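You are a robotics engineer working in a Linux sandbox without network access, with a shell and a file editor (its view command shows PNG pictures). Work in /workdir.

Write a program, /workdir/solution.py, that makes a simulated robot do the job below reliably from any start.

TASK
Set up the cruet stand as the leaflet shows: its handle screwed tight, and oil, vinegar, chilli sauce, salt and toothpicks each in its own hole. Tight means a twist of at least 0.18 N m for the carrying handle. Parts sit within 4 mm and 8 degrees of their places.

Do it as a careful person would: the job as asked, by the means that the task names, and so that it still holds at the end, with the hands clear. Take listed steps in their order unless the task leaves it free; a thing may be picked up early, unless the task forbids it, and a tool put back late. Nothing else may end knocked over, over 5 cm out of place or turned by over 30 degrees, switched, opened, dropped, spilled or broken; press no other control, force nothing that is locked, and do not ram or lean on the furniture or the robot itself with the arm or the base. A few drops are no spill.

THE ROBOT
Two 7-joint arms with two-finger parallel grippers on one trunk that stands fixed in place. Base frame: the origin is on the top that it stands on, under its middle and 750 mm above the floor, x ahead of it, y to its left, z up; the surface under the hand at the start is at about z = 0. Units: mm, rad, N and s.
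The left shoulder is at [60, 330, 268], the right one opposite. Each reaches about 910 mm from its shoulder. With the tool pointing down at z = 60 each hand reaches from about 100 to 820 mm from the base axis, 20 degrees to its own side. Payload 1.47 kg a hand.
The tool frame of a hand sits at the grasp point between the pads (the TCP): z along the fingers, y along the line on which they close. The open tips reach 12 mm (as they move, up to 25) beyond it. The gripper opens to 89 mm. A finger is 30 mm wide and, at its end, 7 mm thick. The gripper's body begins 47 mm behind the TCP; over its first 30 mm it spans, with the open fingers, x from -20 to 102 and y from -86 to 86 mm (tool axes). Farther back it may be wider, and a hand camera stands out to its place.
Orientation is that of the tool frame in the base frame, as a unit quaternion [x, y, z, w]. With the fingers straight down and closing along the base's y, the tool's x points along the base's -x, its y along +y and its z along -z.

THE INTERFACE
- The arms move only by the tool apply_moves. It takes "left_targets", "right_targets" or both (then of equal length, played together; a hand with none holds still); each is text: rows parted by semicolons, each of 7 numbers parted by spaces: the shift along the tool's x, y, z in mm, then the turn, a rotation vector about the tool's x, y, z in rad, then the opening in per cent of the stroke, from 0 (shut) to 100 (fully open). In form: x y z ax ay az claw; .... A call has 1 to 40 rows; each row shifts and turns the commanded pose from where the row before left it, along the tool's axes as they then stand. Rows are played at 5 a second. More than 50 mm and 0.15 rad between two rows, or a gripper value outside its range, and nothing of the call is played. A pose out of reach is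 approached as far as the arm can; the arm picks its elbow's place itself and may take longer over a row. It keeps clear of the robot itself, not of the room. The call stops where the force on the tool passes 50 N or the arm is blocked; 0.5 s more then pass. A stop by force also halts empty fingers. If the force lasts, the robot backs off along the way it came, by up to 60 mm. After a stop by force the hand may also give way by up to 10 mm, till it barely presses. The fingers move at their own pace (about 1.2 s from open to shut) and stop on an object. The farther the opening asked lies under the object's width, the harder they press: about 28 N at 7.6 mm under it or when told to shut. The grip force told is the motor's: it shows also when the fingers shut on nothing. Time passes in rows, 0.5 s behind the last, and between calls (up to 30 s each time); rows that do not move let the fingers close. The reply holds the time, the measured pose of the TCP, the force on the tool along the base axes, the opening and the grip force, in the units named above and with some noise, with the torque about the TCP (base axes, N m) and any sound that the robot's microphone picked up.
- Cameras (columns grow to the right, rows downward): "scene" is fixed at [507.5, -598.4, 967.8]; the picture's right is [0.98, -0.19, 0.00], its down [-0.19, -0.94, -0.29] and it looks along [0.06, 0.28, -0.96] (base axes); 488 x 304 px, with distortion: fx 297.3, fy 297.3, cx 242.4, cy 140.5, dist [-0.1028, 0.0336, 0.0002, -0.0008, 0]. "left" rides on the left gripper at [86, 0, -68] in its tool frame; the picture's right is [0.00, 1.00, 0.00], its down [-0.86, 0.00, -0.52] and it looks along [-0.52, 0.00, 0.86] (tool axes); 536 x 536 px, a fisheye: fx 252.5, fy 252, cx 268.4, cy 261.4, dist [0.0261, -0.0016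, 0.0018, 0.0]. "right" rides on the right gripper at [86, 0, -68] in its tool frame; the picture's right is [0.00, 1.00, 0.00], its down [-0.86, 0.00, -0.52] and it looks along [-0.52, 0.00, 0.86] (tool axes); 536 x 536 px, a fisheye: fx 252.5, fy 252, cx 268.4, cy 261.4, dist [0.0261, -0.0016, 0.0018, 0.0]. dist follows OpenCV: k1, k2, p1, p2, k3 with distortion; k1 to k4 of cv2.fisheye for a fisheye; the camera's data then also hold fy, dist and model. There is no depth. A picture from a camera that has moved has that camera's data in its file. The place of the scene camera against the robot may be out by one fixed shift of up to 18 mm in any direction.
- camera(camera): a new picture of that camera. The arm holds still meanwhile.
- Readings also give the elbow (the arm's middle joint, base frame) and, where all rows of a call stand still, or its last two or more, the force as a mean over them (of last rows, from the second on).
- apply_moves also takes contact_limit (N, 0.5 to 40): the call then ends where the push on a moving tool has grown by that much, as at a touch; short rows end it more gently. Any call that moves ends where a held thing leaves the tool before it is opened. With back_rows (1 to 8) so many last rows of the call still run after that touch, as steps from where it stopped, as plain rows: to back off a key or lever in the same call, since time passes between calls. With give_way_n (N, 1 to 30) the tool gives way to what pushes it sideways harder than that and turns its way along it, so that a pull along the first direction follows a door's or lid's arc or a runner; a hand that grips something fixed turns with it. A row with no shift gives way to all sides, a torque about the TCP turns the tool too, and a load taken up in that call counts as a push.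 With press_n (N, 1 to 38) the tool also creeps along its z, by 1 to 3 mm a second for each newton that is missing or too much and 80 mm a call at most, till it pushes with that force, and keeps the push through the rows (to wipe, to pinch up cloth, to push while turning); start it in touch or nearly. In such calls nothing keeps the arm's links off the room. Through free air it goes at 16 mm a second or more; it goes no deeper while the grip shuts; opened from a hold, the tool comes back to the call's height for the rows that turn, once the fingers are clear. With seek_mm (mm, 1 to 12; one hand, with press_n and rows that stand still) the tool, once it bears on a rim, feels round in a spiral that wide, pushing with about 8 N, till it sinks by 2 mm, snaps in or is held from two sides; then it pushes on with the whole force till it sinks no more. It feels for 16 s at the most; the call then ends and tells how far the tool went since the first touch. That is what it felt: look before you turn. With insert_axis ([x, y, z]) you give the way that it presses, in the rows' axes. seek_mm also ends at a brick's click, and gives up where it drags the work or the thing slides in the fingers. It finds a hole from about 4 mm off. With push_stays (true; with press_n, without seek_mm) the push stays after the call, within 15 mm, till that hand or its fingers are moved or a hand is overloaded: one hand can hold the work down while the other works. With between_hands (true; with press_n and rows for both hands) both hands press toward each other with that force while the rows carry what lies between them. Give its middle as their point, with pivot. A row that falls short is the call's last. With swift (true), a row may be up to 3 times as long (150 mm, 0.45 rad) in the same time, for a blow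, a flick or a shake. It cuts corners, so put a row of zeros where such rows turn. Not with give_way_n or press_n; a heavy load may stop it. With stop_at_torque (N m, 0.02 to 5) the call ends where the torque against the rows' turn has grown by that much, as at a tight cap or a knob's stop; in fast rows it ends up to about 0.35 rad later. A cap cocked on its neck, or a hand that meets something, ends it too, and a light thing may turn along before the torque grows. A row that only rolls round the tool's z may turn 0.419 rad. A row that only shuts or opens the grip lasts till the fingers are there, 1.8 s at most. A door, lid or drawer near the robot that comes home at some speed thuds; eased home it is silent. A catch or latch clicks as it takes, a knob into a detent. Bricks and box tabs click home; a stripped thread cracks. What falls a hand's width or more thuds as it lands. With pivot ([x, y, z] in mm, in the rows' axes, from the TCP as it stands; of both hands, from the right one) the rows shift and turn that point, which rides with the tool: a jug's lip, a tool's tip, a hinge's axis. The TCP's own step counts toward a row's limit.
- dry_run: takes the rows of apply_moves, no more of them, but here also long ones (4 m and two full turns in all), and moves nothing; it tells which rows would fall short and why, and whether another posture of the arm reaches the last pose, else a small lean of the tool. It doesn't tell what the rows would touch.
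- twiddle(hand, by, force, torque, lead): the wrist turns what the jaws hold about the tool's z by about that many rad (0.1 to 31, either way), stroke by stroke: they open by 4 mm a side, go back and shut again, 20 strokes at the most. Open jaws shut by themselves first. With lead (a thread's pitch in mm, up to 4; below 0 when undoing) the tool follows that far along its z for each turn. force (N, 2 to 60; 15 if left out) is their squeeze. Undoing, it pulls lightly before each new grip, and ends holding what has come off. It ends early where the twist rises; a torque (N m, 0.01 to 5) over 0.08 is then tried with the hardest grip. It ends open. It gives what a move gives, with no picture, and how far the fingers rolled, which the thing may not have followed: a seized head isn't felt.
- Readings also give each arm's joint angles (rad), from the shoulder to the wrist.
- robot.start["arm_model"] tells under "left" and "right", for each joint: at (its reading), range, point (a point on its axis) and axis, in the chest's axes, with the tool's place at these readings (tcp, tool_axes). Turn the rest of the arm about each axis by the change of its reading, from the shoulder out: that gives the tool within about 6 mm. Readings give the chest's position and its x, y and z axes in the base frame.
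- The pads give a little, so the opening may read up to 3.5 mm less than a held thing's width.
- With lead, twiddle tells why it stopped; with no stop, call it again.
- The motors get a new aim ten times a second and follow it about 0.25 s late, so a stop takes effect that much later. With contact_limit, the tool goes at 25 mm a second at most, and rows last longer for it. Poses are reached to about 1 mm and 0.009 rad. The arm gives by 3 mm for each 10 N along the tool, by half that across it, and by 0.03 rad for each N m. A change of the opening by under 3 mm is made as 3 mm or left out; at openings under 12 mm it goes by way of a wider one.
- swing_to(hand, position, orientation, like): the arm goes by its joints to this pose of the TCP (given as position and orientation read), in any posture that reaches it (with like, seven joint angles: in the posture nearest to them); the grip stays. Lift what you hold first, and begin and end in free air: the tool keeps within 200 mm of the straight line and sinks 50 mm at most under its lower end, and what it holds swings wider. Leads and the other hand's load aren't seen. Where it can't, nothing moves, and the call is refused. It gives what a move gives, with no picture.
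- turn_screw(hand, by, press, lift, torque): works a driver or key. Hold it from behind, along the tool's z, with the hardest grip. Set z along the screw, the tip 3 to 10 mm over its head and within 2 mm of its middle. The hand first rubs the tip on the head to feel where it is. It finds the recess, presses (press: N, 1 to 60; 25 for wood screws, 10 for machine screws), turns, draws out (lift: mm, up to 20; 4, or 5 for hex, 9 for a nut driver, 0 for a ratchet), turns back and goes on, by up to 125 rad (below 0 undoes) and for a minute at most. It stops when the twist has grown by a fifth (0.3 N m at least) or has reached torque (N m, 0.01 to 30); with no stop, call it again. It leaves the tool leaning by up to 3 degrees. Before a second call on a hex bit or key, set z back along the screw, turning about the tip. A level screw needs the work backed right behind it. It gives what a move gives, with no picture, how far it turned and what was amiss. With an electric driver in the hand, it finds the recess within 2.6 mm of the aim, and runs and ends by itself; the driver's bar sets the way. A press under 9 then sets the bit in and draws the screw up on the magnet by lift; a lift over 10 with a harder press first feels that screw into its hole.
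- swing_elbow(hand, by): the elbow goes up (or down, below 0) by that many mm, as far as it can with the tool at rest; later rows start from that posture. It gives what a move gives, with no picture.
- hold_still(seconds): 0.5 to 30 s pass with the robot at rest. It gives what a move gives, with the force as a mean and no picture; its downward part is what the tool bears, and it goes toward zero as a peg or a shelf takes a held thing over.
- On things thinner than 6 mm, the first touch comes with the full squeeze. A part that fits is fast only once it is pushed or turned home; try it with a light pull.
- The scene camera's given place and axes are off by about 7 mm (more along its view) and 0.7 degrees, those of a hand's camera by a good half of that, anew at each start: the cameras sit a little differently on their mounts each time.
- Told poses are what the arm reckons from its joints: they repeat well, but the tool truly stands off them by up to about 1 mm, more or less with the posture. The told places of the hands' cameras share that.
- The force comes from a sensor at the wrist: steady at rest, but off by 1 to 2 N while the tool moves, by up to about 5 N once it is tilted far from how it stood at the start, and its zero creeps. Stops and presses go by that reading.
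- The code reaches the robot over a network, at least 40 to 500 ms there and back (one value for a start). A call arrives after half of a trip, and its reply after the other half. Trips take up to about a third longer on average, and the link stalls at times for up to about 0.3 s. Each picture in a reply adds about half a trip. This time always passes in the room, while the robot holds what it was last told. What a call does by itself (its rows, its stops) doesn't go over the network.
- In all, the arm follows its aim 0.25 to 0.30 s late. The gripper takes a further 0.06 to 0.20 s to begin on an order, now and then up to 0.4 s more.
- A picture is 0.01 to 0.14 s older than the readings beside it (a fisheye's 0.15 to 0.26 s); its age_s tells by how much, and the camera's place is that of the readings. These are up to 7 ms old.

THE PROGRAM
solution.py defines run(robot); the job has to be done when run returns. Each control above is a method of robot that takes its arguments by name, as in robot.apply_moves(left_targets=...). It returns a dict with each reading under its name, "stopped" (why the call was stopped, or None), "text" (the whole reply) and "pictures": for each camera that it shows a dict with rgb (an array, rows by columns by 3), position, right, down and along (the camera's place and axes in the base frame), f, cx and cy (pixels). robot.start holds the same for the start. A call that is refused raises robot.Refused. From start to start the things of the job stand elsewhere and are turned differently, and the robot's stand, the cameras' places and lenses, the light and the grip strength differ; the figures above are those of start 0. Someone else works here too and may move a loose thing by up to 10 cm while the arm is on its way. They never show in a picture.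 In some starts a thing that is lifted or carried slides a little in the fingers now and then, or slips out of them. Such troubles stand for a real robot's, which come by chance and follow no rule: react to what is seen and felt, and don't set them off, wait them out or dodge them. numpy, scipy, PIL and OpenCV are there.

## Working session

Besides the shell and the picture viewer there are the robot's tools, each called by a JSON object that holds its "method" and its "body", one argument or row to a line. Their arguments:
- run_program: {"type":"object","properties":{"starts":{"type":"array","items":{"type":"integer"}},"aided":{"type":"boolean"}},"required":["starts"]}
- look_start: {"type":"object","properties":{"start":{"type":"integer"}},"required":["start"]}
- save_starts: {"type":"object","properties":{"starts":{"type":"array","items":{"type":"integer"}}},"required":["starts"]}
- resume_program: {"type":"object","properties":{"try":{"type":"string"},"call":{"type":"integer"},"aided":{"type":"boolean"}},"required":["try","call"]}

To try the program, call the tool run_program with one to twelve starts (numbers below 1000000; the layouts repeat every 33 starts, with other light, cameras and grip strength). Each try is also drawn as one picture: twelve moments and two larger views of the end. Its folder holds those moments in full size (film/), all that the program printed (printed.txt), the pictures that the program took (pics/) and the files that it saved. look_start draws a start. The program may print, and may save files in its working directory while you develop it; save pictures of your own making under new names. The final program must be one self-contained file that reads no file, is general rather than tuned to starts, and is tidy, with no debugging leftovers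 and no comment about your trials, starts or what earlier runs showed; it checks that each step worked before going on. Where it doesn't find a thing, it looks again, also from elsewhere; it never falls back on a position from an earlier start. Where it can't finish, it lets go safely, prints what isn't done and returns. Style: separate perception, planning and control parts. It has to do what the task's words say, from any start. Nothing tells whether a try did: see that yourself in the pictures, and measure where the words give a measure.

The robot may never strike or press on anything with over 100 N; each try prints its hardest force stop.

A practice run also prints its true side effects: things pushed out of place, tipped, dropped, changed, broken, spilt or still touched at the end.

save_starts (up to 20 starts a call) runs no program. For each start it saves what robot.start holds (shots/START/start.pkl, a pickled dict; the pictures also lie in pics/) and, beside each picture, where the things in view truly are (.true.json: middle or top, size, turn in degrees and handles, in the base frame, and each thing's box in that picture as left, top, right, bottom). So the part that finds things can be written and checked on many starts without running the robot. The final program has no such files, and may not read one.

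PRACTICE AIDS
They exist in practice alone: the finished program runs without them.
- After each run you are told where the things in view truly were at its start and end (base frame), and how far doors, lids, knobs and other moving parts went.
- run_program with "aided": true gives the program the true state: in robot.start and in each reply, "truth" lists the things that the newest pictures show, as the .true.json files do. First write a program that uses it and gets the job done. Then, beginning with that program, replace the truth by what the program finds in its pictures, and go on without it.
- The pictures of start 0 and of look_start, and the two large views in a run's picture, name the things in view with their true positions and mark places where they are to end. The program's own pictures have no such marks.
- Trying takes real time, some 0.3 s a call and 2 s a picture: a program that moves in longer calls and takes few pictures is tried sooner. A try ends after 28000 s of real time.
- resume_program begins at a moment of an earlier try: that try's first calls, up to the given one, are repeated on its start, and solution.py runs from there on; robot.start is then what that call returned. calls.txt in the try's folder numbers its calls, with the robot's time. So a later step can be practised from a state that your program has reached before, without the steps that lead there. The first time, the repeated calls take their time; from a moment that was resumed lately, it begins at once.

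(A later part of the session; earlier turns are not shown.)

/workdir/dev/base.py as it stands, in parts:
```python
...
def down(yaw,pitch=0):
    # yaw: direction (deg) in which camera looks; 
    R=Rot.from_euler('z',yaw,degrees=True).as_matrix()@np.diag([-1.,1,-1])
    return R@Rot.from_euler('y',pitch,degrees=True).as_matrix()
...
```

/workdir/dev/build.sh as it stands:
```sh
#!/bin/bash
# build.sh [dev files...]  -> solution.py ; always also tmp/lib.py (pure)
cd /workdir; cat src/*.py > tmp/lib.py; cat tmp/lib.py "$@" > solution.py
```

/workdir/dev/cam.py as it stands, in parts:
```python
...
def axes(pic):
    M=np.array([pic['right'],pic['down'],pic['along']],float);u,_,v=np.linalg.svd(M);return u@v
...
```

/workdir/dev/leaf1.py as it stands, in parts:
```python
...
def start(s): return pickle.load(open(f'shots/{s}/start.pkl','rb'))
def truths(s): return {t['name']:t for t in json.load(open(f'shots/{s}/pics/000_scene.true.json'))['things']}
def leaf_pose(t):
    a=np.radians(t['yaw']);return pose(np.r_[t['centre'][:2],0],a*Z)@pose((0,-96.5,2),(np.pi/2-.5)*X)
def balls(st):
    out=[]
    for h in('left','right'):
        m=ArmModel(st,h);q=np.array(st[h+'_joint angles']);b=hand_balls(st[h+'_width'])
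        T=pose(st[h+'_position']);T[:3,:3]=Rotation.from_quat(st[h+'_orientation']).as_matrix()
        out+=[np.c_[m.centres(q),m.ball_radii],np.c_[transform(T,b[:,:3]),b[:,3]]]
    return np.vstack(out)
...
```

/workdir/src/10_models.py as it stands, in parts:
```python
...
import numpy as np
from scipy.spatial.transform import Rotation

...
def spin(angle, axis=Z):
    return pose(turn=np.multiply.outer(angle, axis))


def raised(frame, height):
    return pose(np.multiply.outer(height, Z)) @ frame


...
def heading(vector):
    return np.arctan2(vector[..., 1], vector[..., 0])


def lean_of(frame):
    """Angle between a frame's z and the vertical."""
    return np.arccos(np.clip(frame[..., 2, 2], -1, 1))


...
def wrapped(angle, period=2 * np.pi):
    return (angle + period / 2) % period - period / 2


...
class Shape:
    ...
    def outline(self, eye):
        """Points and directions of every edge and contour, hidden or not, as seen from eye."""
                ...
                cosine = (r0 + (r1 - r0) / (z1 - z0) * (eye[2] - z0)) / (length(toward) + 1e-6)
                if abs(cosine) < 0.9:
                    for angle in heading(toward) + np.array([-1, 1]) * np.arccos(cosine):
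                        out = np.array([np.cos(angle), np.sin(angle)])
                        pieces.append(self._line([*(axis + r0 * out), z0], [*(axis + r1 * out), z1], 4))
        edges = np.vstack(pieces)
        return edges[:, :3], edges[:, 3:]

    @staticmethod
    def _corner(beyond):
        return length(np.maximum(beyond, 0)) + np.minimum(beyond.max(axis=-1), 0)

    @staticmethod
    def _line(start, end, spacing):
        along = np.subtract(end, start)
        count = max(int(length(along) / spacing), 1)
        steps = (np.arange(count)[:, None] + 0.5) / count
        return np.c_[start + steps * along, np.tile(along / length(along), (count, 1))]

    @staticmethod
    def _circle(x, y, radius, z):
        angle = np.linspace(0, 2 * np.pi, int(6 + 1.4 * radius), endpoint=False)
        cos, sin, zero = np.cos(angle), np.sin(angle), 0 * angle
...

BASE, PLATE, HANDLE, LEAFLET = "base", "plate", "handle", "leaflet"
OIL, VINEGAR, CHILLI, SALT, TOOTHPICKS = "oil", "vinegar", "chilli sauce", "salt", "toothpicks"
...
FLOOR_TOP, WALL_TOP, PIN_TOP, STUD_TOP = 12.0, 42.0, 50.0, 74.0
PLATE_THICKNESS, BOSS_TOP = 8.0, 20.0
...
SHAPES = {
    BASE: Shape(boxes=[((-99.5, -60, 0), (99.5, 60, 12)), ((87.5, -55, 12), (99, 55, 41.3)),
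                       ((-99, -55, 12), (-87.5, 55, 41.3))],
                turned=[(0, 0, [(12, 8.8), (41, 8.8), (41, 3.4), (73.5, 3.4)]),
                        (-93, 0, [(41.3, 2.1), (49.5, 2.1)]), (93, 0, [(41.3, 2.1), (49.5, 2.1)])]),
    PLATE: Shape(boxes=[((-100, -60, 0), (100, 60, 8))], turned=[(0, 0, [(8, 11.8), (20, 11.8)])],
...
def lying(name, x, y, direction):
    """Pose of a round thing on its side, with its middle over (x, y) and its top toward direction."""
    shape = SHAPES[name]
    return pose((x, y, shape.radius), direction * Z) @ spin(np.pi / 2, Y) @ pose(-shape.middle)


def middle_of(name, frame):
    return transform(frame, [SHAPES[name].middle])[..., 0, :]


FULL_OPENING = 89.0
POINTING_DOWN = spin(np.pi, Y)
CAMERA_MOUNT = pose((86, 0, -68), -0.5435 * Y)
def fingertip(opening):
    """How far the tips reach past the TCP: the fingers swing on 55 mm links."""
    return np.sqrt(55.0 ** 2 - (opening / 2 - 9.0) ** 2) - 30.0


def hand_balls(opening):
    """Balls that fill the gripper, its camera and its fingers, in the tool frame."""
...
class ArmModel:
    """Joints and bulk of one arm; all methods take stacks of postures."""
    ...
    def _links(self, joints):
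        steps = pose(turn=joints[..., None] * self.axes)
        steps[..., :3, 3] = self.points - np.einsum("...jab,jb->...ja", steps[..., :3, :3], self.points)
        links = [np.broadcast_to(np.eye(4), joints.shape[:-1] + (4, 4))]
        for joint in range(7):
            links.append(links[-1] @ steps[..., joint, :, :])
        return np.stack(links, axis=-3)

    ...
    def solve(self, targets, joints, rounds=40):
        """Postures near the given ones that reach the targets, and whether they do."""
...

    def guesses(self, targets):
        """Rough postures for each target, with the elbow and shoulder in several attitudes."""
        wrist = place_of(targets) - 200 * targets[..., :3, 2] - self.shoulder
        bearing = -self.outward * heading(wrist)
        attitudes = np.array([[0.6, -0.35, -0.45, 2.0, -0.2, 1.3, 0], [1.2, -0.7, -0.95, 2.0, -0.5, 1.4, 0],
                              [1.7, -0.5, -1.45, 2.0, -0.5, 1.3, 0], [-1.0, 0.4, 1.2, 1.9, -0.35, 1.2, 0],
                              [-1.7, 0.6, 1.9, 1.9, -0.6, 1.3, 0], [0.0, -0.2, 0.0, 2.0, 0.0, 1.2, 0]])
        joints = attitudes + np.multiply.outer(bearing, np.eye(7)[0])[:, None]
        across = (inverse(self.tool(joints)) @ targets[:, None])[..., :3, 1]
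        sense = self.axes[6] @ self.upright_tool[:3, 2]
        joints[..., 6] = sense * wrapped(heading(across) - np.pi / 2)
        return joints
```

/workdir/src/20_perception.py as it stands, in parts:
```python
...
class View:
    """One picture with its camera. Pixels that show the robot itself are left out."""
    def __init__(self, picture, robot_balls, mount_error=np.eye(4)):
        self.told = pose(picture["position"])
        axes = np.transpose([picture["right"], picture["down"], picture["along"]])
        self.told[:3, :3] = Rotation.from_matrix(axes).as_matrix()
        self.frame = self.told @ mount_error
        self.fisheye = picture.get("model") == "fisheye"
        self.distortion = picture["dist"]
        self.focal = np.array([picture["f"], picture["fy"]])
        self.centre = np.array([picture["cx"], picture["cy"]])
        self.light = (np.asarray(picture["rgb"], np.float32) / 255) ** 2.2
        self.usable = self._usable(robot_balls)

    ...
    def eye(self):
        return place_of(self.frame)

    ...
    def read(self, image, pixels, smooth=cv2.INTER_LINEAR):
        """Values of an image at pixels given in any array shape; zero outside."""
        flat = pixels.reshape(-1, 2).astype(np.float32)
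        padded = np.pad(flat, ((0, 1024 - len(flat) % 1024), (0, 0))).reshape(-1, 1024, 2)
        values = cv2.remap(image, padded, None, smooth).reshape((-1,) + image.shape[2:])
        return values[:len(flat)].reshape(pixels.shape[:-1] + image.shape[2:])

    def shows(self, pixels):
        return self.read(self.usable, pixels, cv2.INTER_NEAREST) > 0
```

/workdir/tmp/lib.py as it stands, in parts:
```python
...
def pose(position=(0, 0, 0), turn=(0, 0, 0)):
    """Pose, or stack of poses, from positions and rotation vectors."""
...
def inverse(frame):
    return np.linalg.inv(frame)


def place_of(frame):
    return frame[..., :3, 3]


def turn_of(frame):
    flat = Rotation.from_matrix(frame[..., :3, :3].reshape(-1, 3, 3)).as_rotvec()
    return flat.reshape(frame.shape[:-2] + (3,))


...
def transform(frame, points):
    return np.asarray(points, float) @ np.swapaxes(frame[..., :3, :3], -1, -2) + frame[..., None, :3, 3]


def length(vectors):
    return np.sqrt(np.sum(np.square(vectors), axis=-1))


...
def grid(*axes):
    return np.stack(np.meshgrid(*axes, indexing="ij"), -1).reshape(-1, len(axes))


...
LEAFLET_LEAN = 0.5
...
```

```bash
cd /workdir; python3 - <<'E'
s=open('src/20_perception.py').read()
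s=s.replace('''        local = (points - place_of(self.frame if frame is None else frame)) @ \\
            (self.frame if frame is None else frame)[:3, :3]
''','''        frame = self.frame if frame is None else frame
        local = (points - place_of(frame)) @ frame[:3, :3]
''')
s+='''

# How dark the leaflet and the table round it are, in 20 mm squares.
INK, LEAFLET_PRINT = " .:-=+*#%", ["%.:---:----..:::.....:%",
                                    "%.   .:...:....::...::%",
                                    "%    ..   .:. .::.:.:.%",
                                    "%            .. . =...%",
                                    "% --   +*+:  ..  .*--.%",
                                    "% #%#+.**#+.===:.=*+=.%",
                                    "%  :+: :=*=.=+++:=*++:%",
                                    "%        .   :=-..:=:.%",
                                    "%.       ..   :::.::..%",
                                    "%        #-.  :--==--.%",
                                    "%  :    -#=+: +%%%%%%-%",
                                    "% :+-. +*%##+.+%%%%%%-%",
                                    "% =++- +#%%#%-+#%%%%%-%",
                                    "%  :=:  .=#%+ =**####-%",
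                                    "%         .-....:::::-%",
                                    "%%%%%%%%%%%%%%%%%%%%%%%"]


def search(score, guesses, steps, keep=12, rounds=3):
    """The best of the guesses after they have been refined on ever finer grids, and its score."""
    offsets = grid(*[np.array([-0.5, 0, 0.5]) * step if step else [0] for step in steps])
    for refinement in range(rounds + 1):
        scores = np.concatenate([score(part) for part in np.array_split(guesses, len(guesses) // 2000 + 1)])
        best = np.argsort(-scores)[:keep]
        if refinement == rounds:
            return guesses[best[0]], scores[best[0]]
        guesses = (guesses[best, None] + offsets / 2 ** refinement).reshape(-1, len(steps))


def find_leaflet(views):
    """Pose of the leaflet's board, by correlation with its print; None if it isn't seen."""
    paper = -np.array([INK.index(mark) for row in LEAFLET_PRINT for mark in row], float)
    squares = np.c_[grid(np.arange(290, -11, -20), np.arange(-220, 221, 20))[:, ::-1], 0 * paper]
    blues = [cv2.GaussianBlur(np.sqrt(view.light[..., 2]), (0, 0), 5 if view.fisheye else 2.5) for view in views]

    def boards(guesses):
        return pose(guesses * (1, 1, 0), guesses * Z) @ pose(2 * Z, (np.pi / 2 - LEAFLET_LEAN) * X)

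    def score(guesses):
        frames, total = boards(guesses), 0
        for view, blue in zip(views, blues):
            facing = np.sum((view.eye - place_of(frames)) * frames[:, :3, 2], axis=1) > 60
            pixels = view.pixels(transform(frames[facing], squares))
            seen, value = view.shows(pixels), view.read(blue, pixels)
            count = seen.sum(axis=1) + 1e-6
            a, b = [seen * (v - (np.sum(seen * v, axis=1) / count)[:, None]) for v in (value, paper)]
            match = np.zeros(len(frames))
            match[facing] = count * np.maximum(np.sum(a * b, axis=1) / (length(a) * length(b) + 1e-6), 0) ** 4
            total = total + match
        return total

    steps = (25, 25, np.pi / 18)
    guesses = grid(np.arange(100, 650, steps[0]), np.arange(-450, 451, steps[1]), np.arange(-np.pi, np.pi, steps[2]))
    best, evidence = search(score, guesses, steps, keep=30, rounds=4)
    return boards(best) if evidence > 50 else None
'''
open('src/20_perception.py','w').write(s)
E
cat src/*.py > tmp/lib.py; sed -i 's/return boards(best) if evidence > 50 else None/return boards(best),evidence/' tmp/lib.py
cat > dev/leaf2.py <<'E'
from leaf1 import *
import time
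for s in range(int(sys.argv[1]),40,2):
    st=start(s);B=balls(st);L=leaf_pose(truths(s)['leaflet']);t=time.time()
    F,ev=find_leaflet([View(p,B) for p in st['pictures'].values()])
    d=inverse(L)@F;c=np.array([[-210,297,0],[210,297,0]]);print(s,round(ev),np.round(place_of(F)-place_of(L))[:2],np.degrees(length(turn_of(d))).round(1),length(transform(F,c)-transform(L,c)).round(),round(time.time()-t,1))
E
export OMP_NUM_THREADS=1 OPENBLAS_NUM_THREADS=1; python3 dev/leaf2.py 0 > tmp/o0 & python3 dev/leaf2.py 1 > tmp/o1; wait; paste tmp/o0 tmp/o1
```

```text
0 306 [-0. -6.] 0.4 [5. 7.] 5.7	1 304 [11.  3.] 0.6 [ 9. 13.] 5.8
2 271 [-5.  6.] 0.5 [7. 7.] 5.8	3 240 [-1. -4.] 1.0 [8. 6.] 5.4
4 325 [7. 3.] 0.3 [8. 9.] 5.2	5 452 [ 0. -5.] 0.2 [6. 6.] 5.6
6 260 [-6.  6.] 0.5 [8. 7.] 5.8	7 349 [4. 7.] 0.9 [5. 8.] 5.3
8 433 [0. 4.] 0.2 [3. 4.] 6.2	9 267 [-1. -1.] 0.1 [2. 1.] 5.1
10 383 [-5. -1.] 0.1 [4. 5.] 5.3	11 269 [26. 15.] 0.1 [31. 30.] 5.1
12 249 [8. 7.] 0.6 [13.  8.] 5.3	13 307 [ 1. -2.] 0.1 [3. 2.] 6.0
14 220 [-2. -2.] 0.6 [5. 5.] 5.8	15 236 [ 1. -8.] 0.5 [ 8. 10.] 5.9
16 262 [ 5. -6.] 0.5 [10.  6.] 5.8	17 233 [-19.  -1.] 0.0 [19. 19.] 5.2
18 377 [-4. -5.] 0.6 [5. 9.] 5.8	19 208 [2. 2.] 0.9 [3. 3.] 4.3
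20 370 [-1.  2.] 0.4 [2. 2.] 5.6	21 294 [ 2. -2.] 0.7 [6. 2.] 4.0
22 344 [ 0. -3.] 0.0 [3. 3.] 5.3	23 314 [3. 5.] 0.5 [4. 8.] 4.8
24 211 [ 2. -2.] 0.2 [3. 4.] 5.7	25 143 [ 3. -3.] 0.3 [3. 5.] 5.6
26 227 [ 9. -5.] 1.1 [14.  6.] 5.7	27 185 [ 13. -20.] 0.2 [25. 23.] 5.0
28 359 [ 1. -1.] 1.9 [9. 9.] 5.9	29 135 [-3.  6.] 0.0 [7. 7.] 4.7
30 288 [2. 0.] 0.9 [4. 2.] 5.4	31 373 [-2. -1.] 0.7 [2. 5.] 5.1
32 283 [ 1. -1.] 0.1 [1. 2.] 5.1	33 268 [-4. -2.] 0.2 [4. 5.] 5.0
34 344 [0. 3.] 0.0 [3. 3.] 4.0	35 379 [-1. -2.] 0.7 [3. 5.] 5.0
36 180 [  9. -15.] 0.4 [19. 16.] 4.0	37 181 [2. 3.] 1.0 [3. 5.] 5.1
38 417 [ 0. -1.] 0.2 [2. 1.] 4.1	39 317 [-3.  0.] 0.5 [1. 4.] 5.9
```

```bash
cd /workdir; cat > src/22_fit.py <<'E'


# A pose that is roughly known: it may be off by spread (3 shifts, 3 turns) in the anchor's axes.
Guess = namedtuple("Guess", "frame anchor spread")
Sighting = namedtuple("Sighting", "frame support points")


def resting(name, frame, spread=10.0):
    return Guess(frame, pose(middle_of(name, frame)), (spread, spread, 0.5, 0.002, 0.002, spread / 60))


def pinched(frame, tool):
    """Between the pads a thing can slide and swivel, but hardly move across them."""
    return Guess(frame, tool @ pose(12 * Z), (3, 0.4, 2, 0.006, 0.06, 0.06))


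def visible_outline(view, name, things):
    """The edges of a thing that the view shows, in the thing's own frame."""
    frame = things[name]
    local, along = SHAPES[name].outline(transform(inverse(frame), [view.eye])[0])
    points = transform(frame, local)
    sight = view.eye - points
    sight /= length(sight)[:, None]
    keep = view.shows(view.pixels(points)) & (np.abs(np.sum(along @ frame[:3, :3].T * sight, axis=1)) < 0.9)
    rays = points[keep, None] + sight[keep, None] * np.r_[1:16:1.5, 16:200:4][:, None]
    hidden = np.zeros(len(rays), bool)
    for other, other_frame in things.items():
        hidden |= np.any(SHAPES[other].distance(transform(inverse(other_frame), rays), reach=0.0) < -0.3, axis=1)
    return local[keep][~hidden], along[keep][~hidden]


def edge_normals(view, points, along, camera=None):
    pixels = view.pixels(points, camera)
    tangent = view.pixels(points + 0.5 * along, camera) - pixels
    return pixels, tangent[..., ::-1] * (-1, 1) / (length(tangent)[..., None] + 1e-9)


def edge_offsets(view, pixels, normals, reach):
    """How far along its normal the picture's edge lies from each pixel; nan where there is none."""
    steps = np.arange(-reach - 1.5, reach + 1.51, 0.5)
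    line = pixels[:, None] + steps[:, None] * normals[:, None]
    beside = (normals[:, ::-1] * (1, -1))[:, None]
    profile = sum(view.read(view.smooth, line + side * beside, cv2.INTER_CUBIC) for side in (-1, 0, 1)) / 3
    slope = length(profile[:, 2:] - profile[:, :-2])
    before, here, after, steps = slope[:, :-2], slope[:, 1:-1], slope[:, 2:], steps[2:-2]
    peaks = (here >= after) & (here > before) & (here > 0.04 * length(profile[:, 2:-2]) + 0.002)
    peaks &= view.shows(line[:, 2:-2])
    best = np.arange(len(pixels)), np.argmax(here * peaks * np.exp(-(steps / reach) ** 2), axis=1)
    between = 0.25 * (before - after)[best] / ((before - 2 * here + after)[best] - 1e-9)
    return np.where(peaks[best], steps[best[1]] + between, np.nan)


def fit(views, guesses, things, reaches=(6, 6, 4, 4, 3, 2, 2), mount_spread=(1e-3,) * 3 + (1e-5,) * 3):
    """Moves the guessed things until their edges lie on those in the pictures.

    With a mount_spread the camera's seat on the hand is fitted too. Returns a Sighting
    for each thing, and the camera's correction.
    """
    names = list(guesses)
    state = np.zeros((len(names) + 1, 6))
    prior = 1 / np.square(np.concatenate([guesses[name].spread for name in names] + [mount_spread]))

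    def moved():
        return {name: guess.anchor @ pose(*change.reshape(2, 3)) @ inverse(guess.anchor) @ guess.frame
                for (name, guess), change in zip(guesses.items(), state)}

    def leverage(frame, points, pull):
        return np.c_[pull @ frame[:3, :3], np.cross(points - place_of(frame), pull) @ frame[:3, :3]]

    for stage, reach in enumerate(reaches):
        frames = moved()
        if stage in (0, len(reaches) - 2):
            outlines = [(view, index, *visible_outline(view, name, things | frames))
                        for view in views for index, name in enumerate(names)]
        stiffness, force = np.diag(prior), -prior * state.ravel()
        hits, counts = np.zeros((2, len(names)))
        for view, index, local, along in outlines:
            if len(local) < 10:
                continue
            frame, camera = frames[names[index]], view.frame @ pose(*state[-1].reshape(2, 3))
            points = transform(frame, local)
            pixels, normals = edge_normals(view, points, along @ frame[:3, :3].T, camera)
            offset = np.nan_to_num(edge_offsets(view, pixels, normals, reach), nan=1e3)
            pull = np.sum((view.pixels(points + np.eye(3)[:, None], camera) - pixels) * normals, axis=-1).T
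            slope = np.c_[leverage(guesses[names[index]].anchor, points, pull), -leverage(camera, points, pull)]
            weight = 0.5 / (1 + (offset / (0.4 * reach)) ** 2) ** 2
            columns = np.r_[6 * index:6 * index + 6, -6:0]
            stiffness[np.ix_(columns, columns)] += slope.T @ (weight[:, None] * slope)
            force[columns] += slope.T @ (weight * offset)
            hits[index] += np.sum(np.abs(offset) < 1)
            counts[index] += len(offset)
        state += np.linalg.solve(stiffness, force).reshape(-1, 6)
    sightings = {name: Sighting(frame, hit / max(count, 1), count)
                 for (name, frame), hit, count in zip(moved().items(), hits, counts)}
    return sightings, pose(*state[-1].reshape(2, 3))
E
sed -i 's|        self.usable = self._usable(robot_balls)|        self.smooth = cv2.GaussianBlur(self.light, (0, 0), 0.6)\n&|' src/20_perception.py
sed -i 's|^from scipy.spatial.transform import Rotation|from scipy.sparse.csgraph import dijkstra\nfrom scipy.spatial import cKDTree\n&|' src/10_models.py
cat > src/30_planning.py <<'E'


# ======================================================================================
# PLANNING: grasps, viewpoints, postures and routes that keep clear of everything
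# ======================================================================================

UNSEEN_HEIGHT = 135.0  # no loose thing on the table is taller
TRAVEL_HEIGHT = 180.0  # of the TCP, where it turns from going across to going down
SPINS = spin(np.radians(np.arange(0, 360, 15)))

# Where along its axis a thing is pinched: when it stands, and when it lies.
PINCH_HEIGHTS = {PLATE: (22, None), HANDLE: (94, 93), OIL: (112, 58), VINEGAR: (112, 58), CHILLI: (88, 44),
                 SALT: (60, 46), TOOTHPICKS: (64, 50)}

Load = namedtuple("Load", "name grip")  # grip: the thing's pose in the tool frame
Option = namedtuple("Option", "cost index way joints")  # joints: the posture at the way's first pose
Transfer = namedtuple("Transfer", "cost pick opening")


def is_lying(frame):
    return lean_of(frame) > 0.8


def pinch_width(name, lies):
    profile = SHAPES[name].turned[0][1]
    return 2 * np.interp(PINCH_HEIGHTS[name][int(lies)], profile[:, 0], profile[:, 1])


def grasp(name, lies, pitch):
    """Pose of the tool in a thing's frame; with no pitch it comes from the thing's top."""
    tip = fingertip(pinch_width(name, lies))
    pinch = (10.5 * np.cos(pitch) * np.sign(pitch), 0, tip - SHAPES[name].radius / 2) if lies else (0, 0, tip - 12)
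    return pose(PINCH_HEIGHTS[name][int(lies)] * Z) @ POINTING_DOWN @ spin(pitch, Y) @ pose(np.negative(pinch))


def downward(targets, least_drop):
    """Ways straight down to each target, as a few poses from the top to the target."""
    drop = np.maximum(least_drop, TRAVEL_HEIGHT - targets[:, 2, 3])
    return raised(targets[:, None], np.multiply.outer(drop, [1, 0.7, 0.45, 0.25, 0.1, 0]))


def viewpoints(target, distances, slants, bearings):
    """Tool poses from which the hand camera looks at a point, slanted from straight down."""
    distance, slant, bearing = grid(distances, slants, bearings).T
    camera = pose(target) @ spin(bearing) @ POINTING_DOWN @ spin(-slant, Y) @ pose(np.multiply.outer(distance, -Z))
    return camera @ spin(-0.12, Y) @ inverse(CAMERA_MOUNT)


def risk(gap, scale=8.0):
    return np.where(gap < 0, np.inf, 12 * np.exp(-np.maximum(gap, 0) / scale))


class Room:
    """What is known to stand around the robot."""

    def __init__(self):
        self.things = {}
        self.floor = UNSEEN_HEIGHT

    def distance(self, points, ignore=()):
        result = np.minimum(points[..., 2] - self.floor, length(points[..., :2]) - 45)
        for name, frame in self.things.items():
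            if name not in ignore:
                margin = 12 if name == LEAFLET else 0
                result = np.minimum(result, SHAPES[name].distance(transform(inverse(frame), points), 100.0) - margin)
        return result

    def free_spots(self, name):
        """Places to stand a thing on, roomiest first. They lie between things, and so on the table."""
        own = middle_of(name, self.things[name])
        others = np.array([middle_of(other, frame) for other, frame in self.things.items() if other != LEAFLET])
        spots = (own + np.multiply.outer([0.0, 0.3, 0.5, 0.7], others - own)).reshape(-1, 3) * (1, 1, 0)
        room = self.distance(spots[:, None] + np.outer([10, 60, 110], Z), (name,), table=False).min(axis=1)
        chosen = []
        for index in np.argsort(0.05 * length(spots - own) - np.minimum(room, 75)):
            if room[index] > SHAPES[name].radius + 8 and all(length(spots[index] - spot) > 50 for spot in chosen):
                chosen.append(spots[index])
        return pose(chosen[:3])


class Planner:
    """Plans for one arm, while the other one rests."""

    def __init__(self, model, room):
        self.model, self.room = model, room
        self.other_arm = None
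        self.outer_limit = np.inf
        self.random = np.random.default_rng(0)

    def avoid(self, balls):
        self.other_arm = cKDTree(balls[:, :3])

    def _gap(self, centres, radii, ignore=()):
        distance = np.minimum(self.room.distance(centres, ignore), centres[..., 0] + 200)
        distance = np.minimum(distance, self.outer_limit - self.model.outward * centres[..., 1])
        distance = np.minimum(distance, self.other_arm.query(centres, distance_upper_bound=160)[0] - 55)
        return (distance - radii).min(axis=-1)

    def hand_gap(self, tools, opening, ignore=()):
        balls = hand_balls(opening)
        return self._gap(transform(tools, balls[:, :3]), balls[:, 3], ignore)

    def load_gap(self, tools, load, ignore=()):
        balls = SHAPES[load.name].balls
        return self._gap(transform(tools @ load.grip, balls[:, :3]), balls[:, 3], (load.name, *ignore))

    def arm_gap(self, joints, load=None):
        """Least distance of the arm's links from the room and from each other."""
        link, radii = self.model.ball_link, self.model.ball_radii
        centres = self.model.centres(joints)
        gap = self._gap(centres[..., link > 0, :], radii[link > 0], (load.name,) if load else ()) - 5
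        hand = hand_balls(FULL_OPENING / 2)
        hand = hand[(hand[:, 3] > 20) | (hand[:, 3] < 5)]
        if load:
            carried = SHAPES[load.name].balls[::2]
            hand = np.vstack([hand, np.c_[transform(load.grip, carried[:, :3]), carried[:, 3]]])
        pairs = [(transform(self.model.tool(joints), hand[:, :3]), hand[:, 3], link < 5),
                 (centres[..., link > 4, :], radii[link > 4], link < 3)]
        for near, near_radii, far in pairs:
            apart = length(near[..., None, :] - centres[..., None, far, :]) - near_radii[:, None] - radii[far]
            gap = np.minimum(gap, apart.min(axis=(-1, -2)) + 5)
        return gap

    def options(self, ways, costs, joints, load=None, keep=16):
        """The ways that the arm can follow, each with its postures, cheapest first."""
        chosen = np.argsort(costs)[:keep]
        chosen = chosen[np.isfinite(costs[chosen])]
        if not len(chosen):
            return []
        guesses = self.model.guesses(ways[chosen, 0])
        guesses = np.concatenate([guesses, np.broadcast_to(joints, (len(chosen), 1, 7))], axis=1)
        index = np.repeat(chosen, guesses.shape[1])
        posture, reached = self.model.solve(ways[index, 0], guesses.reshape(-1, 7))
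        usable = reached & (self.model.slack(wrapped(posture)) > 0)
        first, index = wrapped(posture)[usable], index[usable]
        if not len(index):
            return []
        posture, reached, gap, slack = first, True, np.inf, np.inf
        for stage in range(ways.shape[1]):
            posture, arrived = self.model.solve(ways[index, stage], posture, 12)
            reached &= arrived
            gap = np.minimum(gap, self.arm_gap(posture, load))
            slack = np.minimum(slack, self.model.slack(posture))
        cost = costs[index] + risk(gap, 12) + risk(slack - 0.06, 0.12) + 0.5 * self.travel(joints, first)
        cost = np.where(reached, cost + self.model.awkwardness(posture), np.inf)
        return [Option(cost[i], index[i], ways[index[i]], first[i]) for i in np.argsort(cost) if np.isfinite(cost[i])]

    @staticmethod
    def travel(start, end):
        return length((end - start) * (1, 1, 0.8, 0.8, 0.4, 0.4, 0.25))

    def stations(self, tools, joints, opening, costs=0.0):
        """Options for standing in free air at one of these poses."""
        costs = costs + risk(self.hand_gap(tools, opening) - 15, 15)
        return self.options(tools[:, None], costs, joints, keep=40)

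    def picks(self, name, targets, opening, joints):
        ways = downward(targets, 70)
        beside = self.room.distance_from_hand(ways, opening, ignore=(name,))
        touch = np.minimum(self.hand_gap(ways, opening).min(axis=1), self.hand_gap(targets, 30, self.room.things))
        load = Load(name, inverse(targets[0]) @ self.room.things[name])
        return self.options(ways, risk(beside - 2) + np.where(touch > 0.3, 0, np.inf), joints, load)

    def placings(self, load, seats, opening, joints):
        ways = downward(seats @ inverse(load.grip), 95)
        beside = self.room.distance_from_hand(ways, opening, ignore=(load.name,))
        touch = self.hand_gap(ways, opening, (load.name,)).min(axis=1)
        return self.options(ways, risk(beside - 2) + np.where(touch > 0.3, 0, np.inf), joints, load)

    def transfers(self, name, seats, joints, pitches):
        """Ways to pick a thing up so that it can be put on one of the seats, cheapest first."""
        frame = self.room.things[name]
        lies = is_lying(frame)
        width = pinch_width(name, lies)
        found = []
        for pitch in pitches:
            if found and min(transfer.cost for transfer in found) < 4 + 6 * abs(abs(pitch) - abs(pitches[0])):
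                break
            tool = grasp(name, lies, pitch)
            targets = frame @ SPINS[::12 if lies else 1] @ tool
            for opening, cramped in ((width + 30, 0), (width + 16, 3)):
                picks = self.picks(name, targets, opening, joints)
                onward = {}
                for pick in picks[:30]:
                    key = None if SHAPES[name].round else pick.index
                    if key not in onward:
                        load = Load(name, inverse(targets[pick.index]) @ frame)
                        placings = self.placings(load, seats, width + 12, pick.joints)
                        onward[key] = placings[0].cost if placings else np.inf
                    cost = pick.cost + onward[key] + cramped + 6 * abs(abs(pitch) - abs(pitches[0]))
                    found += [Transfer(cost, pick, opening)] * int(np.isfinite(cost))
                if picks and picks[0].cost < 4:
                    break
        return sorted(found, key=lambda transfer: transfer.cost)

    def route(self, start, goal, opening, load=None):
        """Postures to swing through from start to goal, or None."""
        ignore = (load.name,) if load else ()
        ends = self.model.tool(np.array([start, goal]))

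        def gaps(joints):
            tools = self.model.tool(joints)
            gap = np.minimum(self.arm_gap(joints, load), self.hand_gap(tools, opening, ignore))
            if load:
                tipped = lean_of(tools @ load.grip) > lean_of(ends @ load.grip).max() + 0.3
                gap = np.where(tipped, -100, np.minimum(gap, self.load_gap(tools, load)))
            return gap

        def clear(joints, margin):
            needed = np.minimum(*[gap - 3 + 40 * self.travel(joints, end) for gap, end in zip(at_ends, (start, goal))])
            return gaps(joints) >= np.minimum(margin, needed)

        def passable(a, b, margin):
            return clear(np.linspace(a, b, int(self.travel(a, b) / 0.035) + 3), margin).all()

        at_ends = gaps(np.array([start, goal]))
        if passable(start, goal, 25):
            return [goal]
        for margin, scatter in ((25, 0.5), (18, 1.0), (8, 1.0), (3, 1.3)):
            between = self._postures_between(start, goal, scatter)
            nodes = np.vstack([start, goal, between[clear(between, margin + 3)]])
            edges = self.travel(nodes[:, None], nodes) ** 1.3 + 0.25
            checked = set()
            for _ in range(150):
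                before = dijkstra(edges, indices=0, return_predecessors=True)[1]
                if before[1] < 0:
                    break
                path = [1]
                while path[0] != 0:
                    path.insert(0, before[path[0]])
                for a, b in set(zip(path, path[1:])) - checked:
                    if not passable(nodes[a], nodes[b], margin):
                        edges[a, b] = edges[b, a] = 0
                        break
                    checked.add((a, b))
                else:
                    return list(nodes[path[1:]])
        return None

    def _postures_between(self, start, goal, scatter, count=120):
        share = np.clip(self.random.uniform(-0.25, 1.25, (count, 1)), 0, 1)
        first, last = self.model.tool(np.array([start, goal]))
        joints = start + share * (goal - start)
        tools = self.model.tool(joints)
        upright = (1 - share) * first[:3, 2] + share * last[:3, 2]
        tools = pose(turn=np.cross(tools[:, :3, 2], upright) * (lean_of(first @ inverse(last)) < 0.3)) @ tools
        tools[:, :3, 3] = place_of(self.model.tool(joints)) + scatter * self.random.normal(size=(count, 3)) * (60, 60, 0)
        tools[:, 2, 3] = first[2, 3] + share[:, 0] * (last[2, 3] - first[2, 3]) + self.random.uniform(0, 220 * scatter, count)
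        nudge = scatter * self.random.normal(size=(count, 1)) * (0.7, 0, -0.7, 0, 0, 0, 0)
        joints, reached = self.model.solve(tools, joints + nudge)
        return joints[reached & (self.model.slack(joints) > 0.05)]
E
python3 - <<'E'
s=open('/workdir/src/30_planning.py').read()
s=s.replace('''    def distance(self, points, ignore=()):
        result = np.minimum(points[..., 2] - self.floor, length(points[..., :2]) - 45)
''','''    def distance(self, points, ignore=()):
        result = length(points[..., :2]) - 45  # the trunk
        if TABLE not in ignore:
            result = np.minimum(result, points[..., 2] - self.floor)
''').replace("(name,), table=False)","(name, TABLE))")
s=s.replace("self.room.distance_from_hand(ways, opening, ignore=(name,))","self.hand_gap(ways, opening, (name, TABLE)).min(axis=1)")
s=s.replace("self.room.distance_from_hand(ways, opening, ignore=(load.name,))","self.hand_gap(ways, opening, (load.name, TABLE)).min(axis=1)")
open('/workdir/src/30_planning.py','w').write(s)
s=open('/workdir/src/10_models.py').read()
s=s.replace('''BASE, PLATE, HANDLE, LEAFLET = "base", "plate", "handle", "leaflet"''','''TABLE, LEAFLET, BASE, PLATE, HANDLE = "table", "leaflet", "base", "plate", "handle"''')
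s=s.replace('''    def guesses(self, targets):''','''    @staticmethod
    def awkwardness(joints):
        """Grows toward a stretched elbow, a straight wrist and a far twisted forearm."""
        return 8 * np.exp(-(np.pi - joints[..., 3]) / 1e-9) * 0 + 6 * np.exp(-np.abs(joints[..., 5]) / 0.25) \\
            + 0.3 * joints[..., 4] ** 2

    def guesses(self, targets):''')
open('/workdir/src/10_models.py','w').write(s)
E
python3 - <<'E'
import sys;sys.path[:0]=['/workdir/dev','/workdir/tmp']
import os;os.chdir('/workdir');os.system('cat src/*.py > tmp/lib.py')
from leaf1 import *
st=start(0)
for h in ('left','right'):
    m=ArmModel(st,h);print(m.limits.T);print(m.points.round(),m.axes.round(2))
    for q4 in (0,.5,1,1.5,2,2.5,2.8,3.0):
        q=np.array([0,0,0,q4,0,0,0.]);L=m._links(q);print(q4,length(transform(L[5],[m.points[5]])[0]-m.shoulder).round(),end='; ')
E
```

```text
[[-3.05433 -2.02458 -3.05433 -0.05236 -3.05433 -1.65806 -3.05433]
 [ 3.05433  2.05949  3.05433  3.15905  3.05433  3.10669  3.05433]]
[[  60.  330.  268.]
 [  60.  330.  268.]
 [  60.  330.  561.]
 [ 113.  330.  561.]
 [  35.  330.  903.]
 [  35.  330.  903.]
 [ -41.  330. 1000.]] [[ 0.  0. -1.]
 [ 0.  1.  0.]
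 [ 0. -0. -1.]
 [ 0.  1.  0.]
 [ 0. -0. -1.]
 [ 0.  1. -0.]
 [-0. -0. -1.]]
0 636.0; 0.5 648.0; 1 620.0; 1.5 554.0; 2 454.0; 2.5 326.0; 2.8 240.0; 3.0 181.0; [[-3.05433 -2.02458 -3.05433 -0.05236 -3.05433 -1.65806 -3.05433]
 [ 3.05433  2.05949  3.05433  3.15905  3.05433  3.10669  3.05433]]
[[  60. -330.  268.]
 [  60. -330.  268.]
 [  60. -330.  561.]
 [ 113. -330.  561.]
 [  35. -330.  903.]
 [  35. -330.  903.]
 [ -41. -330. 1000.]] [[ 0.  0.  1.]
 [ 0.  1.  0.]
 [-0. -0.  1.]
 [-0.  1. -0.]
 [-0.  0.  1.]
 [-0.  1. -0.]
 [-0.  0.  1.]]
0 636.0; 0.5 648.0; 1 620.0; 1.5 554.0; 2 454.0; 2.5 326.0; 2.8 240.0; 3.0 181.0; 
```

```bash
cd /workdir; python3 - <<'E'
s=open('/workdir/src/10_models.py').read()
a=s.index("        return 8 * np.exp(-(np.pi");b=s.index("    def guesses")
s=s[:a]+"""        return 8 * np.exp((0.5 - joints[..., 3]) / 0.2) + 5 * np.exp(-np.abs(joints[..., 5]) / 0.25) \\
            + 0.3 * joints[..., 4] ** 2

"""+s[b:]
open('/workdir/src/10_models.py','w').write(s)
E
cat > src/40_control.py <<'E'


# ======================================================================================
# CONTROL: one arm, its gripper and its camera
# ======================================================================================

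class Setback(Exception):
    """A step didn't work; a fresh look and another go may mend it."""


class Arm:
    def __init__(self, robot, side):
        self.robot, self.side = robot, side
        self.model = ArmModel(robot.start, side)
        self.opening = FULL_OPENING
        self._read(robot.start)

    def _read(self, reply):
        def reading(name):
            return np.array(reply[f"{self.side}_{name}"], float)

        self.tool = pose(reading("position"), Rotation.from_quat(reading("orientation")).as_rotvec())
        self.joints, self.width = reading("joint angles"), float(reading("width"))
        self.force, self.torque = reading("ft_force"), reading("torque")
        self.stopped, self.text = reply.get("stopped"), reply.get("text", "")

    def balls(self):
        hand = hand_balls(self.width)
        return np.vstack([np.c_[self.model.centres(self.joints), self.model.ball_radii],
                          np.c_[transform(self.tool, hand[:, :3]), hand[:, 3]]])

    def _targets(self, steps):
        claw = np.clip(100 * self.opening / FULL_OPENING, 0, 100)
        rows = [" ".join(f"{value:.5f}" for value in (*place_of(step), *turn_of(step), claw)) for step in steps]
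        return {f"{self.side}_targets": ";".join(rows)}

    def _straight(self, target, stride, turn):
        """Equal steps along a straight line from the tool's pose to the target."""
        change = inverse(self.tool) @ target
        count = np.clip(np.ceil(max(length(place_of(change)) / stride, length(turn_of(change)) / turn)), 1, 40)
        share = np.linspace(0, 1, int(count) + 1)[:, None]
        path = pose(share * place_of(change), share * turn_of(change))
        return inverse(path[:-1]) @ path[1:]

    def can_glide(self, target):
        return "fall short" not in self.robot.dry_run(**self._targets(self._straight(target, 25, 0.1)))["text"]

    def glide(self, target, stride=20.0, turn=0.1, **options):
        """Moves the tool in a straight line; tells whether it went on without a stop."""
        self._read(self.robot.apply_moves(**self._targets(self._straight(target, stride, turn)), **options))
        return not self.stopped

    def stay(self, rows, **options):
        self._read(self.robot.apply_moves(**self._targets([np.eye(4)] * rows), **options))

    def swing(self, joints):
        """Goes straight in joint space, in short swings; tells whether it got there."""
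        pieces = int(np.ceil(np.max(np.abs(joints - self.joints) / (0.9, 0.6, 0.9, 0.7, 1.2, 1.0, 2.5))))
        for posture in np.linspace(self.joints, joints, pieces + 1)[1:]:
            tool = self.model.tool(posture)
            try:
                self._read(self.robot.swing_to(hand=self.side, position=place_of(tool).tolist(), like=posture.tolist(),
                                               orientation=Rotation.from_matrix(tool[:3, :3]).as_quat().tolist()))
            except self.robot.Refused:
                return False
            if self.stopped or np.max(np.abs(self.joints - posture)) > 0.25:
                return False
        return True

    def set_opening(self, opening):
        if opening != self.opening:
            self.opening = opening
            self.stay(1)

    def twiddle(self, angle, torque, lead):
        self._read(self.robot.twiddle(hand=self.side, by=angle, torque=torque, lead=lead))
        self.opening = self.width

    def settle(self):
        self._read(self.robot.hold_still(seconds=0.5))

    def picture(self):
        self.settle()
        return self.robot.camera(camera=self.side)["pictures"][self.side]
E
cat > src/50_job.py <<'E'


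# ======================================================================================
# THE JOB
# ======================================================================================

UPRIGHT_PITCHES = np.radians([0, -12, 12, -24, 24, -36, 36, -48, 48])
LYING_PITCHES = np.radians([45, -45, 32, -32, 58, -58, 70, -70, 20, -20, 82, -82])


class Worker:
    """Looks, picks and places with the arm on whose side the things are."""

    def __init__(self, robot):
        self.robot = robot
        self.room = Room()
        self.things = self.room.things
        self.arms = {side: Arm(robot, side) for side in ("left", "right")}
        self.arm = self.planner = self.load = None
        self.mount_error = np.eye(4)

    def view_of(self, picture, mount_error=np.eye(4)):
        return View(picture, np.vstack([arm.balls() for arm in self.arms.values()]), mount_error)

    def view(self):
        return self.view_of(self.arm.picture(), self.mount_error)

    def use(self, side):
        self.arm = self.arms[side]
        self.planner = Planner(self.arm.model, self.room)
        self.planner.avoid(next(arm for arm in self.arms.values() if arm is not self.arm).balls())

    def travel(self, options):
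        """Goes to the head of the first way that can be reached and followed; returns its option."""
        for option in options[:8]:
            route = self.planner.route(self.arm.joints, option.joints, self.arm.width, self.load)
            if route is not None and all(self.arm.swing(posture) for posture in route):
                if len(option.way) == 1 or self.arm.can_glide(option.way[-1]):
                    return option
            self.check_load()
        raise Setback("no clear way was found")

    def check_load(self):
        if self.load and self.arm.width < 6:
            name, self.load = self.load.name, None
            raise Setback(f"the {name} slipped out of the fingers")

    def prepare(self):
        views = [self.view_of(picture) for picture in self.robot.start["pictures"].values()]
        self.things[LEAFLET] = leaflet = find_leaflet(views)
        side, idle = ("left", "right") if leaflet[1, 2] > 0 else ("right", "left")
        self.use(idle)
        self.planner.outer_limit = 600
        outward = self.arm.model.outward
        parks = pose(grid([330, 400], outward * np.array([260, 330]), [430]))[:, None] @ SPINS[::3] @ POINTING_DOWN
        self.travel(self.planner.stations(parks.reshape(-1, 4, 4), self.arm.joints, self.arm.width))
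        self.use(side)

    def view_from(self, target, distance, slant, bearing):
        """A picture of a point, from as near the wanted viewpoint as the arm can get."""
        offsets = ([0, 60, 130], [0, -0.25, 0.25], np.radians([0, -30, 30, -60, 60, -100, 100, -140, 140, 180]))
        tools = viewpoints(target, *[wanted + np.array(offset) for wanted, offset in zip((distance, slant, bearing), offsets)])
        costs = np.abs(grid(*offsets)) @ (0.04, 5, 4)
        self.travel(self.planner.stations(tools, self.arm.joints, self.arm.width, costs))
        return self.view()

    def survey(self):
        model, views = self.arm.model, []
        for reach, azimuth, turn in ((330, 45, 20), (560, 45, 70), (600, 12, 140), (560, -20, 200), (360, -5, 110)):
            azimuth = model.outward * np.radians(azimuth)
            target = model.shoulder * (1, 1, 0) + reach * np.array([np.cos(azimuth), np.sin(azimuth), 0])
            views.append(self.view_from(target, 430, 0.3, azimuth + model.outward * np.radians(turn)))
        self.things.update(find_things(views, self.things))
        self.room.floor = 0.0
        return views

    def calibrate(self, views):
        base = place_of(self.things[BASE])
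        facing = heading(base - self.arm.model.shoulder)
        views += [self.view_from(base + 20 * Z, 230, 0.45, facing + self.arm.model.outward * turn) for turn in (3.6, 1.8, 0)]
        guesses = {name: resting(name, frame) for name, frame in self.things.items() if name != LEAFLET}
        sightings, self.mount_error = fit(views, guesses, self.things, (8, 8, 8, 6, 6, 4, 4, 3, 2, 2), (3, 3, 8) + (0.01,) * 3)
        self.things.update({name: sighting.frame for name, sighting in sightings.items()})

    def look(self, *names):
        guesses = {name: resting(name, self.things[name], 4) for name in names}
        view = self.view()
        if self.load:
            guesses[self.load.name] = pinched(self.arm.tool @ self.load.grip, self.arm.tool)
        sightings, _ = fit([view], guesses, self.things)
        self.things.update({name: sighting.frame for name, sighting in sightings.items()})
        if self.load:
            self.load = Load(self.load.name, inverse(self.arm.tool) @ self.things[self.load.name])

    def pick_up(self, name, seats, pitches):
        transfers = self.planner.transfers(name, seats, self.arm.joints, pitches)
        option = self.travel([transfer.pick for transfer in transfers])
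        self.arm.set_opening(next(transfer.opening for transfer in transfers if transfer.pick is option))
        grip = inverse(option.way[-1]) @ self.things[name]
        for height in (45, 0):
            self.look(name)
            target = self.things[name] @ inverse(grip)
            if height == 0:
                self.arm.glide(raised(target, 45))
            if not self.arm.glide(raised(target, height), contact_limit=8):
                raise Setback(f"the hand met something on its way to the {name}")
        self.arm.set_opening(0)
        self.load = Load(name, inverse(self.arm.tool) @ self.things[name])
        self.arm.glide(raised(self.arm.tool, option.way[0, 2, 3] - option.way[-1, 2, 3]), stride=12)
        self.check_load()
        self.look()

    def lower(self, seats, supports, hover):
        """Carries the load to a seat and lowers it till it touches; returns its height over the seat."""
        opening = self.arm.width + 12
        index = self.travel(self.planner.placings(self.load, seats(), opening, self.arm.joints)).index
        for _ in range(2):
            self.look(*supports)
            self.arm.glide(raised(seats()[index], hover) @ inverse(self.load.grip), contact_limit=8)
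        self.arm.glide(raised(seats()[index], -4) @ inverse(self.load.grip), stride=3, contact_limit=4)
        self.things[self.load.name] = self.arm.tool @ self.load.grip
        return self.things[self.load.name][2, 3] - seats()[index][2, 3]

    def let_go(self):
        self.load = None
        self.arm.set_opening(self.arm.width + 12)
        self.arm.glide(raised(self.arm.tool, max(70, TRAVEL_HEIGHT - self.arm.tool[2, 3])), contact_limit=8)

    def stand_up(self, name):
        seats = (self.room.free_spots(name)[:, None] @ SPINS).reshape(-1, 4, 4)
        self.pick_up(name, seats, LYING_PITCHES)
        self.lower(lambda: seats, (), 12)
        self.let_go()
        self.things[name] = pose(place_of(self.things[name]) * (1, 1, 0))


def run(robot):
    worker = Worker(robot)
    things = worker.things
    worker.prepare()
    worker.calibrate(worker.survey())
    seats = lambda: things[BASE] @ pose(WALL_TOP * Z) @ SPINS[::12]
    worker.pick_up(PLATE, seats(), [0.0])
    print("plate", worker.lower(seats, [BASE], 40))
    worker.let_go()
    worker.stand_up(HANDLE)
    seats = lambda: things[BASE] @ pose((WALL_TOP + BOSS_TOP) * Z) @ SPINS
    worker.pick_up(HANDLE, seats(), [0.0])
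    print("handle", worker.lower(seats, [BASE, PLATE], 20))
E
cat > dev/trace.py <<'E'


# ---------------- dev: logging ----------------
import time, pickle, functools
np.set_printoptions(precision=1, suppress=True, linewidth=200)
NAMES = {'cruet base':BASE,'cruet plate':PLATE,'carrying handle':HANDLE,'olive oil cruet':OIL,'vinegar cruet':VINEGAR,'chilli sauce cruet':CHILLI,'salt shaker':SALT,'toothpick holder':TOOTHPICKS,'leaflet':LEAFLET}
TRUTH = {}; LOG = {'n':0}
def true_frame(t):
    n=NAMES[t['name']];c=np.array(t['centre']);a=np.radians(t['yaw'])
    if n==LEAFLET: return pose(c*(1,1,0),a*Z)@pose((0,-96.5,2),(np.pi/2-.5)*X)
    if t['tilt']>60: return lying(n,c[0],c[1],a)
    return pose((c[0],c[1],t['foot_top_z'][0]),a*Z)
def brief(f): return f"{place_of(f)} yaw {np.degrees(heading(f[:3,2] if is_lying(f) else f[:3,0])):.1f} lean {np.degrees(lean_of(f)):.1f}"
class Spy:
    def __init__(s,r):
        s.r=r;s.Refused=r.Refused;s.start=r.start;s.note(r.start)
    def note(s,rep):
        for t in rep.get('truth') or []: TRUTH[NAMES[t['name']]]=t
    def __getattr__(s,k):
        def call(**a):
            try: rep=getattr(s.r,k)(**a)
            except s.Refused as e: print('   REFUSED',k,e);raise
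            LOG['n']+=1;s.note(rep);h=a.get('hand') or ('left' if 'left_targets' in a else 'right')
            if k=='dry_run':
                if 'fall short' in rep['text']: print('   dry:',rep['text'][:200])
            elif k not in('camera','hold_still'):
                o={x:y for x,y in a.items() if x not in('hand','position','orientation','like') and 'targets' not in x}
                dq=f" dq {np.abs(np.array(rep[h+'_joint angles'])-a['like']).max():.2f} q {np.round(a['like'],1)}" if k=='swing_to' else ''
                print(f"  #{LOG['n']} {rep['clock']:.0f}s {k[:5]} {o or ''} p {rep[h+'_position']} w {rep[h+'_width']} F {rep[h+'_ft_force']} Tz {rep[h+'_torque'][2]}{dq}",'STOP '+rep['stopped'] if rep['stopped'] else '',[l for l in rep['text'].split('\n') if 'sound' in l or 'leant' in l] or '')
            return rep
        return call
_fit=fit
def fit(views,guesses,things,*a,**k):
    t=time.process_time();r=_fit(views,guesses,things,*a,**k)
    for n,s in r[0].items():
        d=middle_of(n,s.frame)-middle_of(n,guesses[n].frame)
        e=middle_of(n,s.frame)-TRUTH[n]['centre'] if n in TRUTH else ''
        print(f" fit {n}: {brief(s.frame)} moved {d} sup {s.support:.2f}/{s.points:.0f} err {e}",f"truetilt {TRUTH[n]['tilt']}" if n in TRUTH else '')
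    if len(views)>1: print(' mount',place_of(r[1]),np.degrees(turn_of(r[1])),f'{time.process_time()-t:.1f}s')
    return r
def timed(cls,name,show=lambda r:''):
    f=getattr(cls,name)
    @functools.wraps(f)
    def g(*a,**k):
        t=time.process_time();r=f(*a,**k);print(f" {name} {time.process_time()-t:.1f}s",show(r));return r
    setattr(cls,name,g)
timed(Planner,'transfers',lambda r:[(round(t.cost,1),round(np.degrees(np.pi-lean_of(t.pick.way[0]))),round(t.opening)) for t in r[:2]])
timed(Planner,'route',lambda r:None if r is None else len(r))
_run=run
def run(robot): _run(Spy(robot))
E
cat > dev/stub.py <<'E'
def find_things(views, things):
    return {n:true_frame(t) for n,t in TRUTH.items() if n!=LEAFLET}
E
dev/build.sh dev/trace.py dev/stub.py; python3 -c "import solution"
```

```text
(no output)
```

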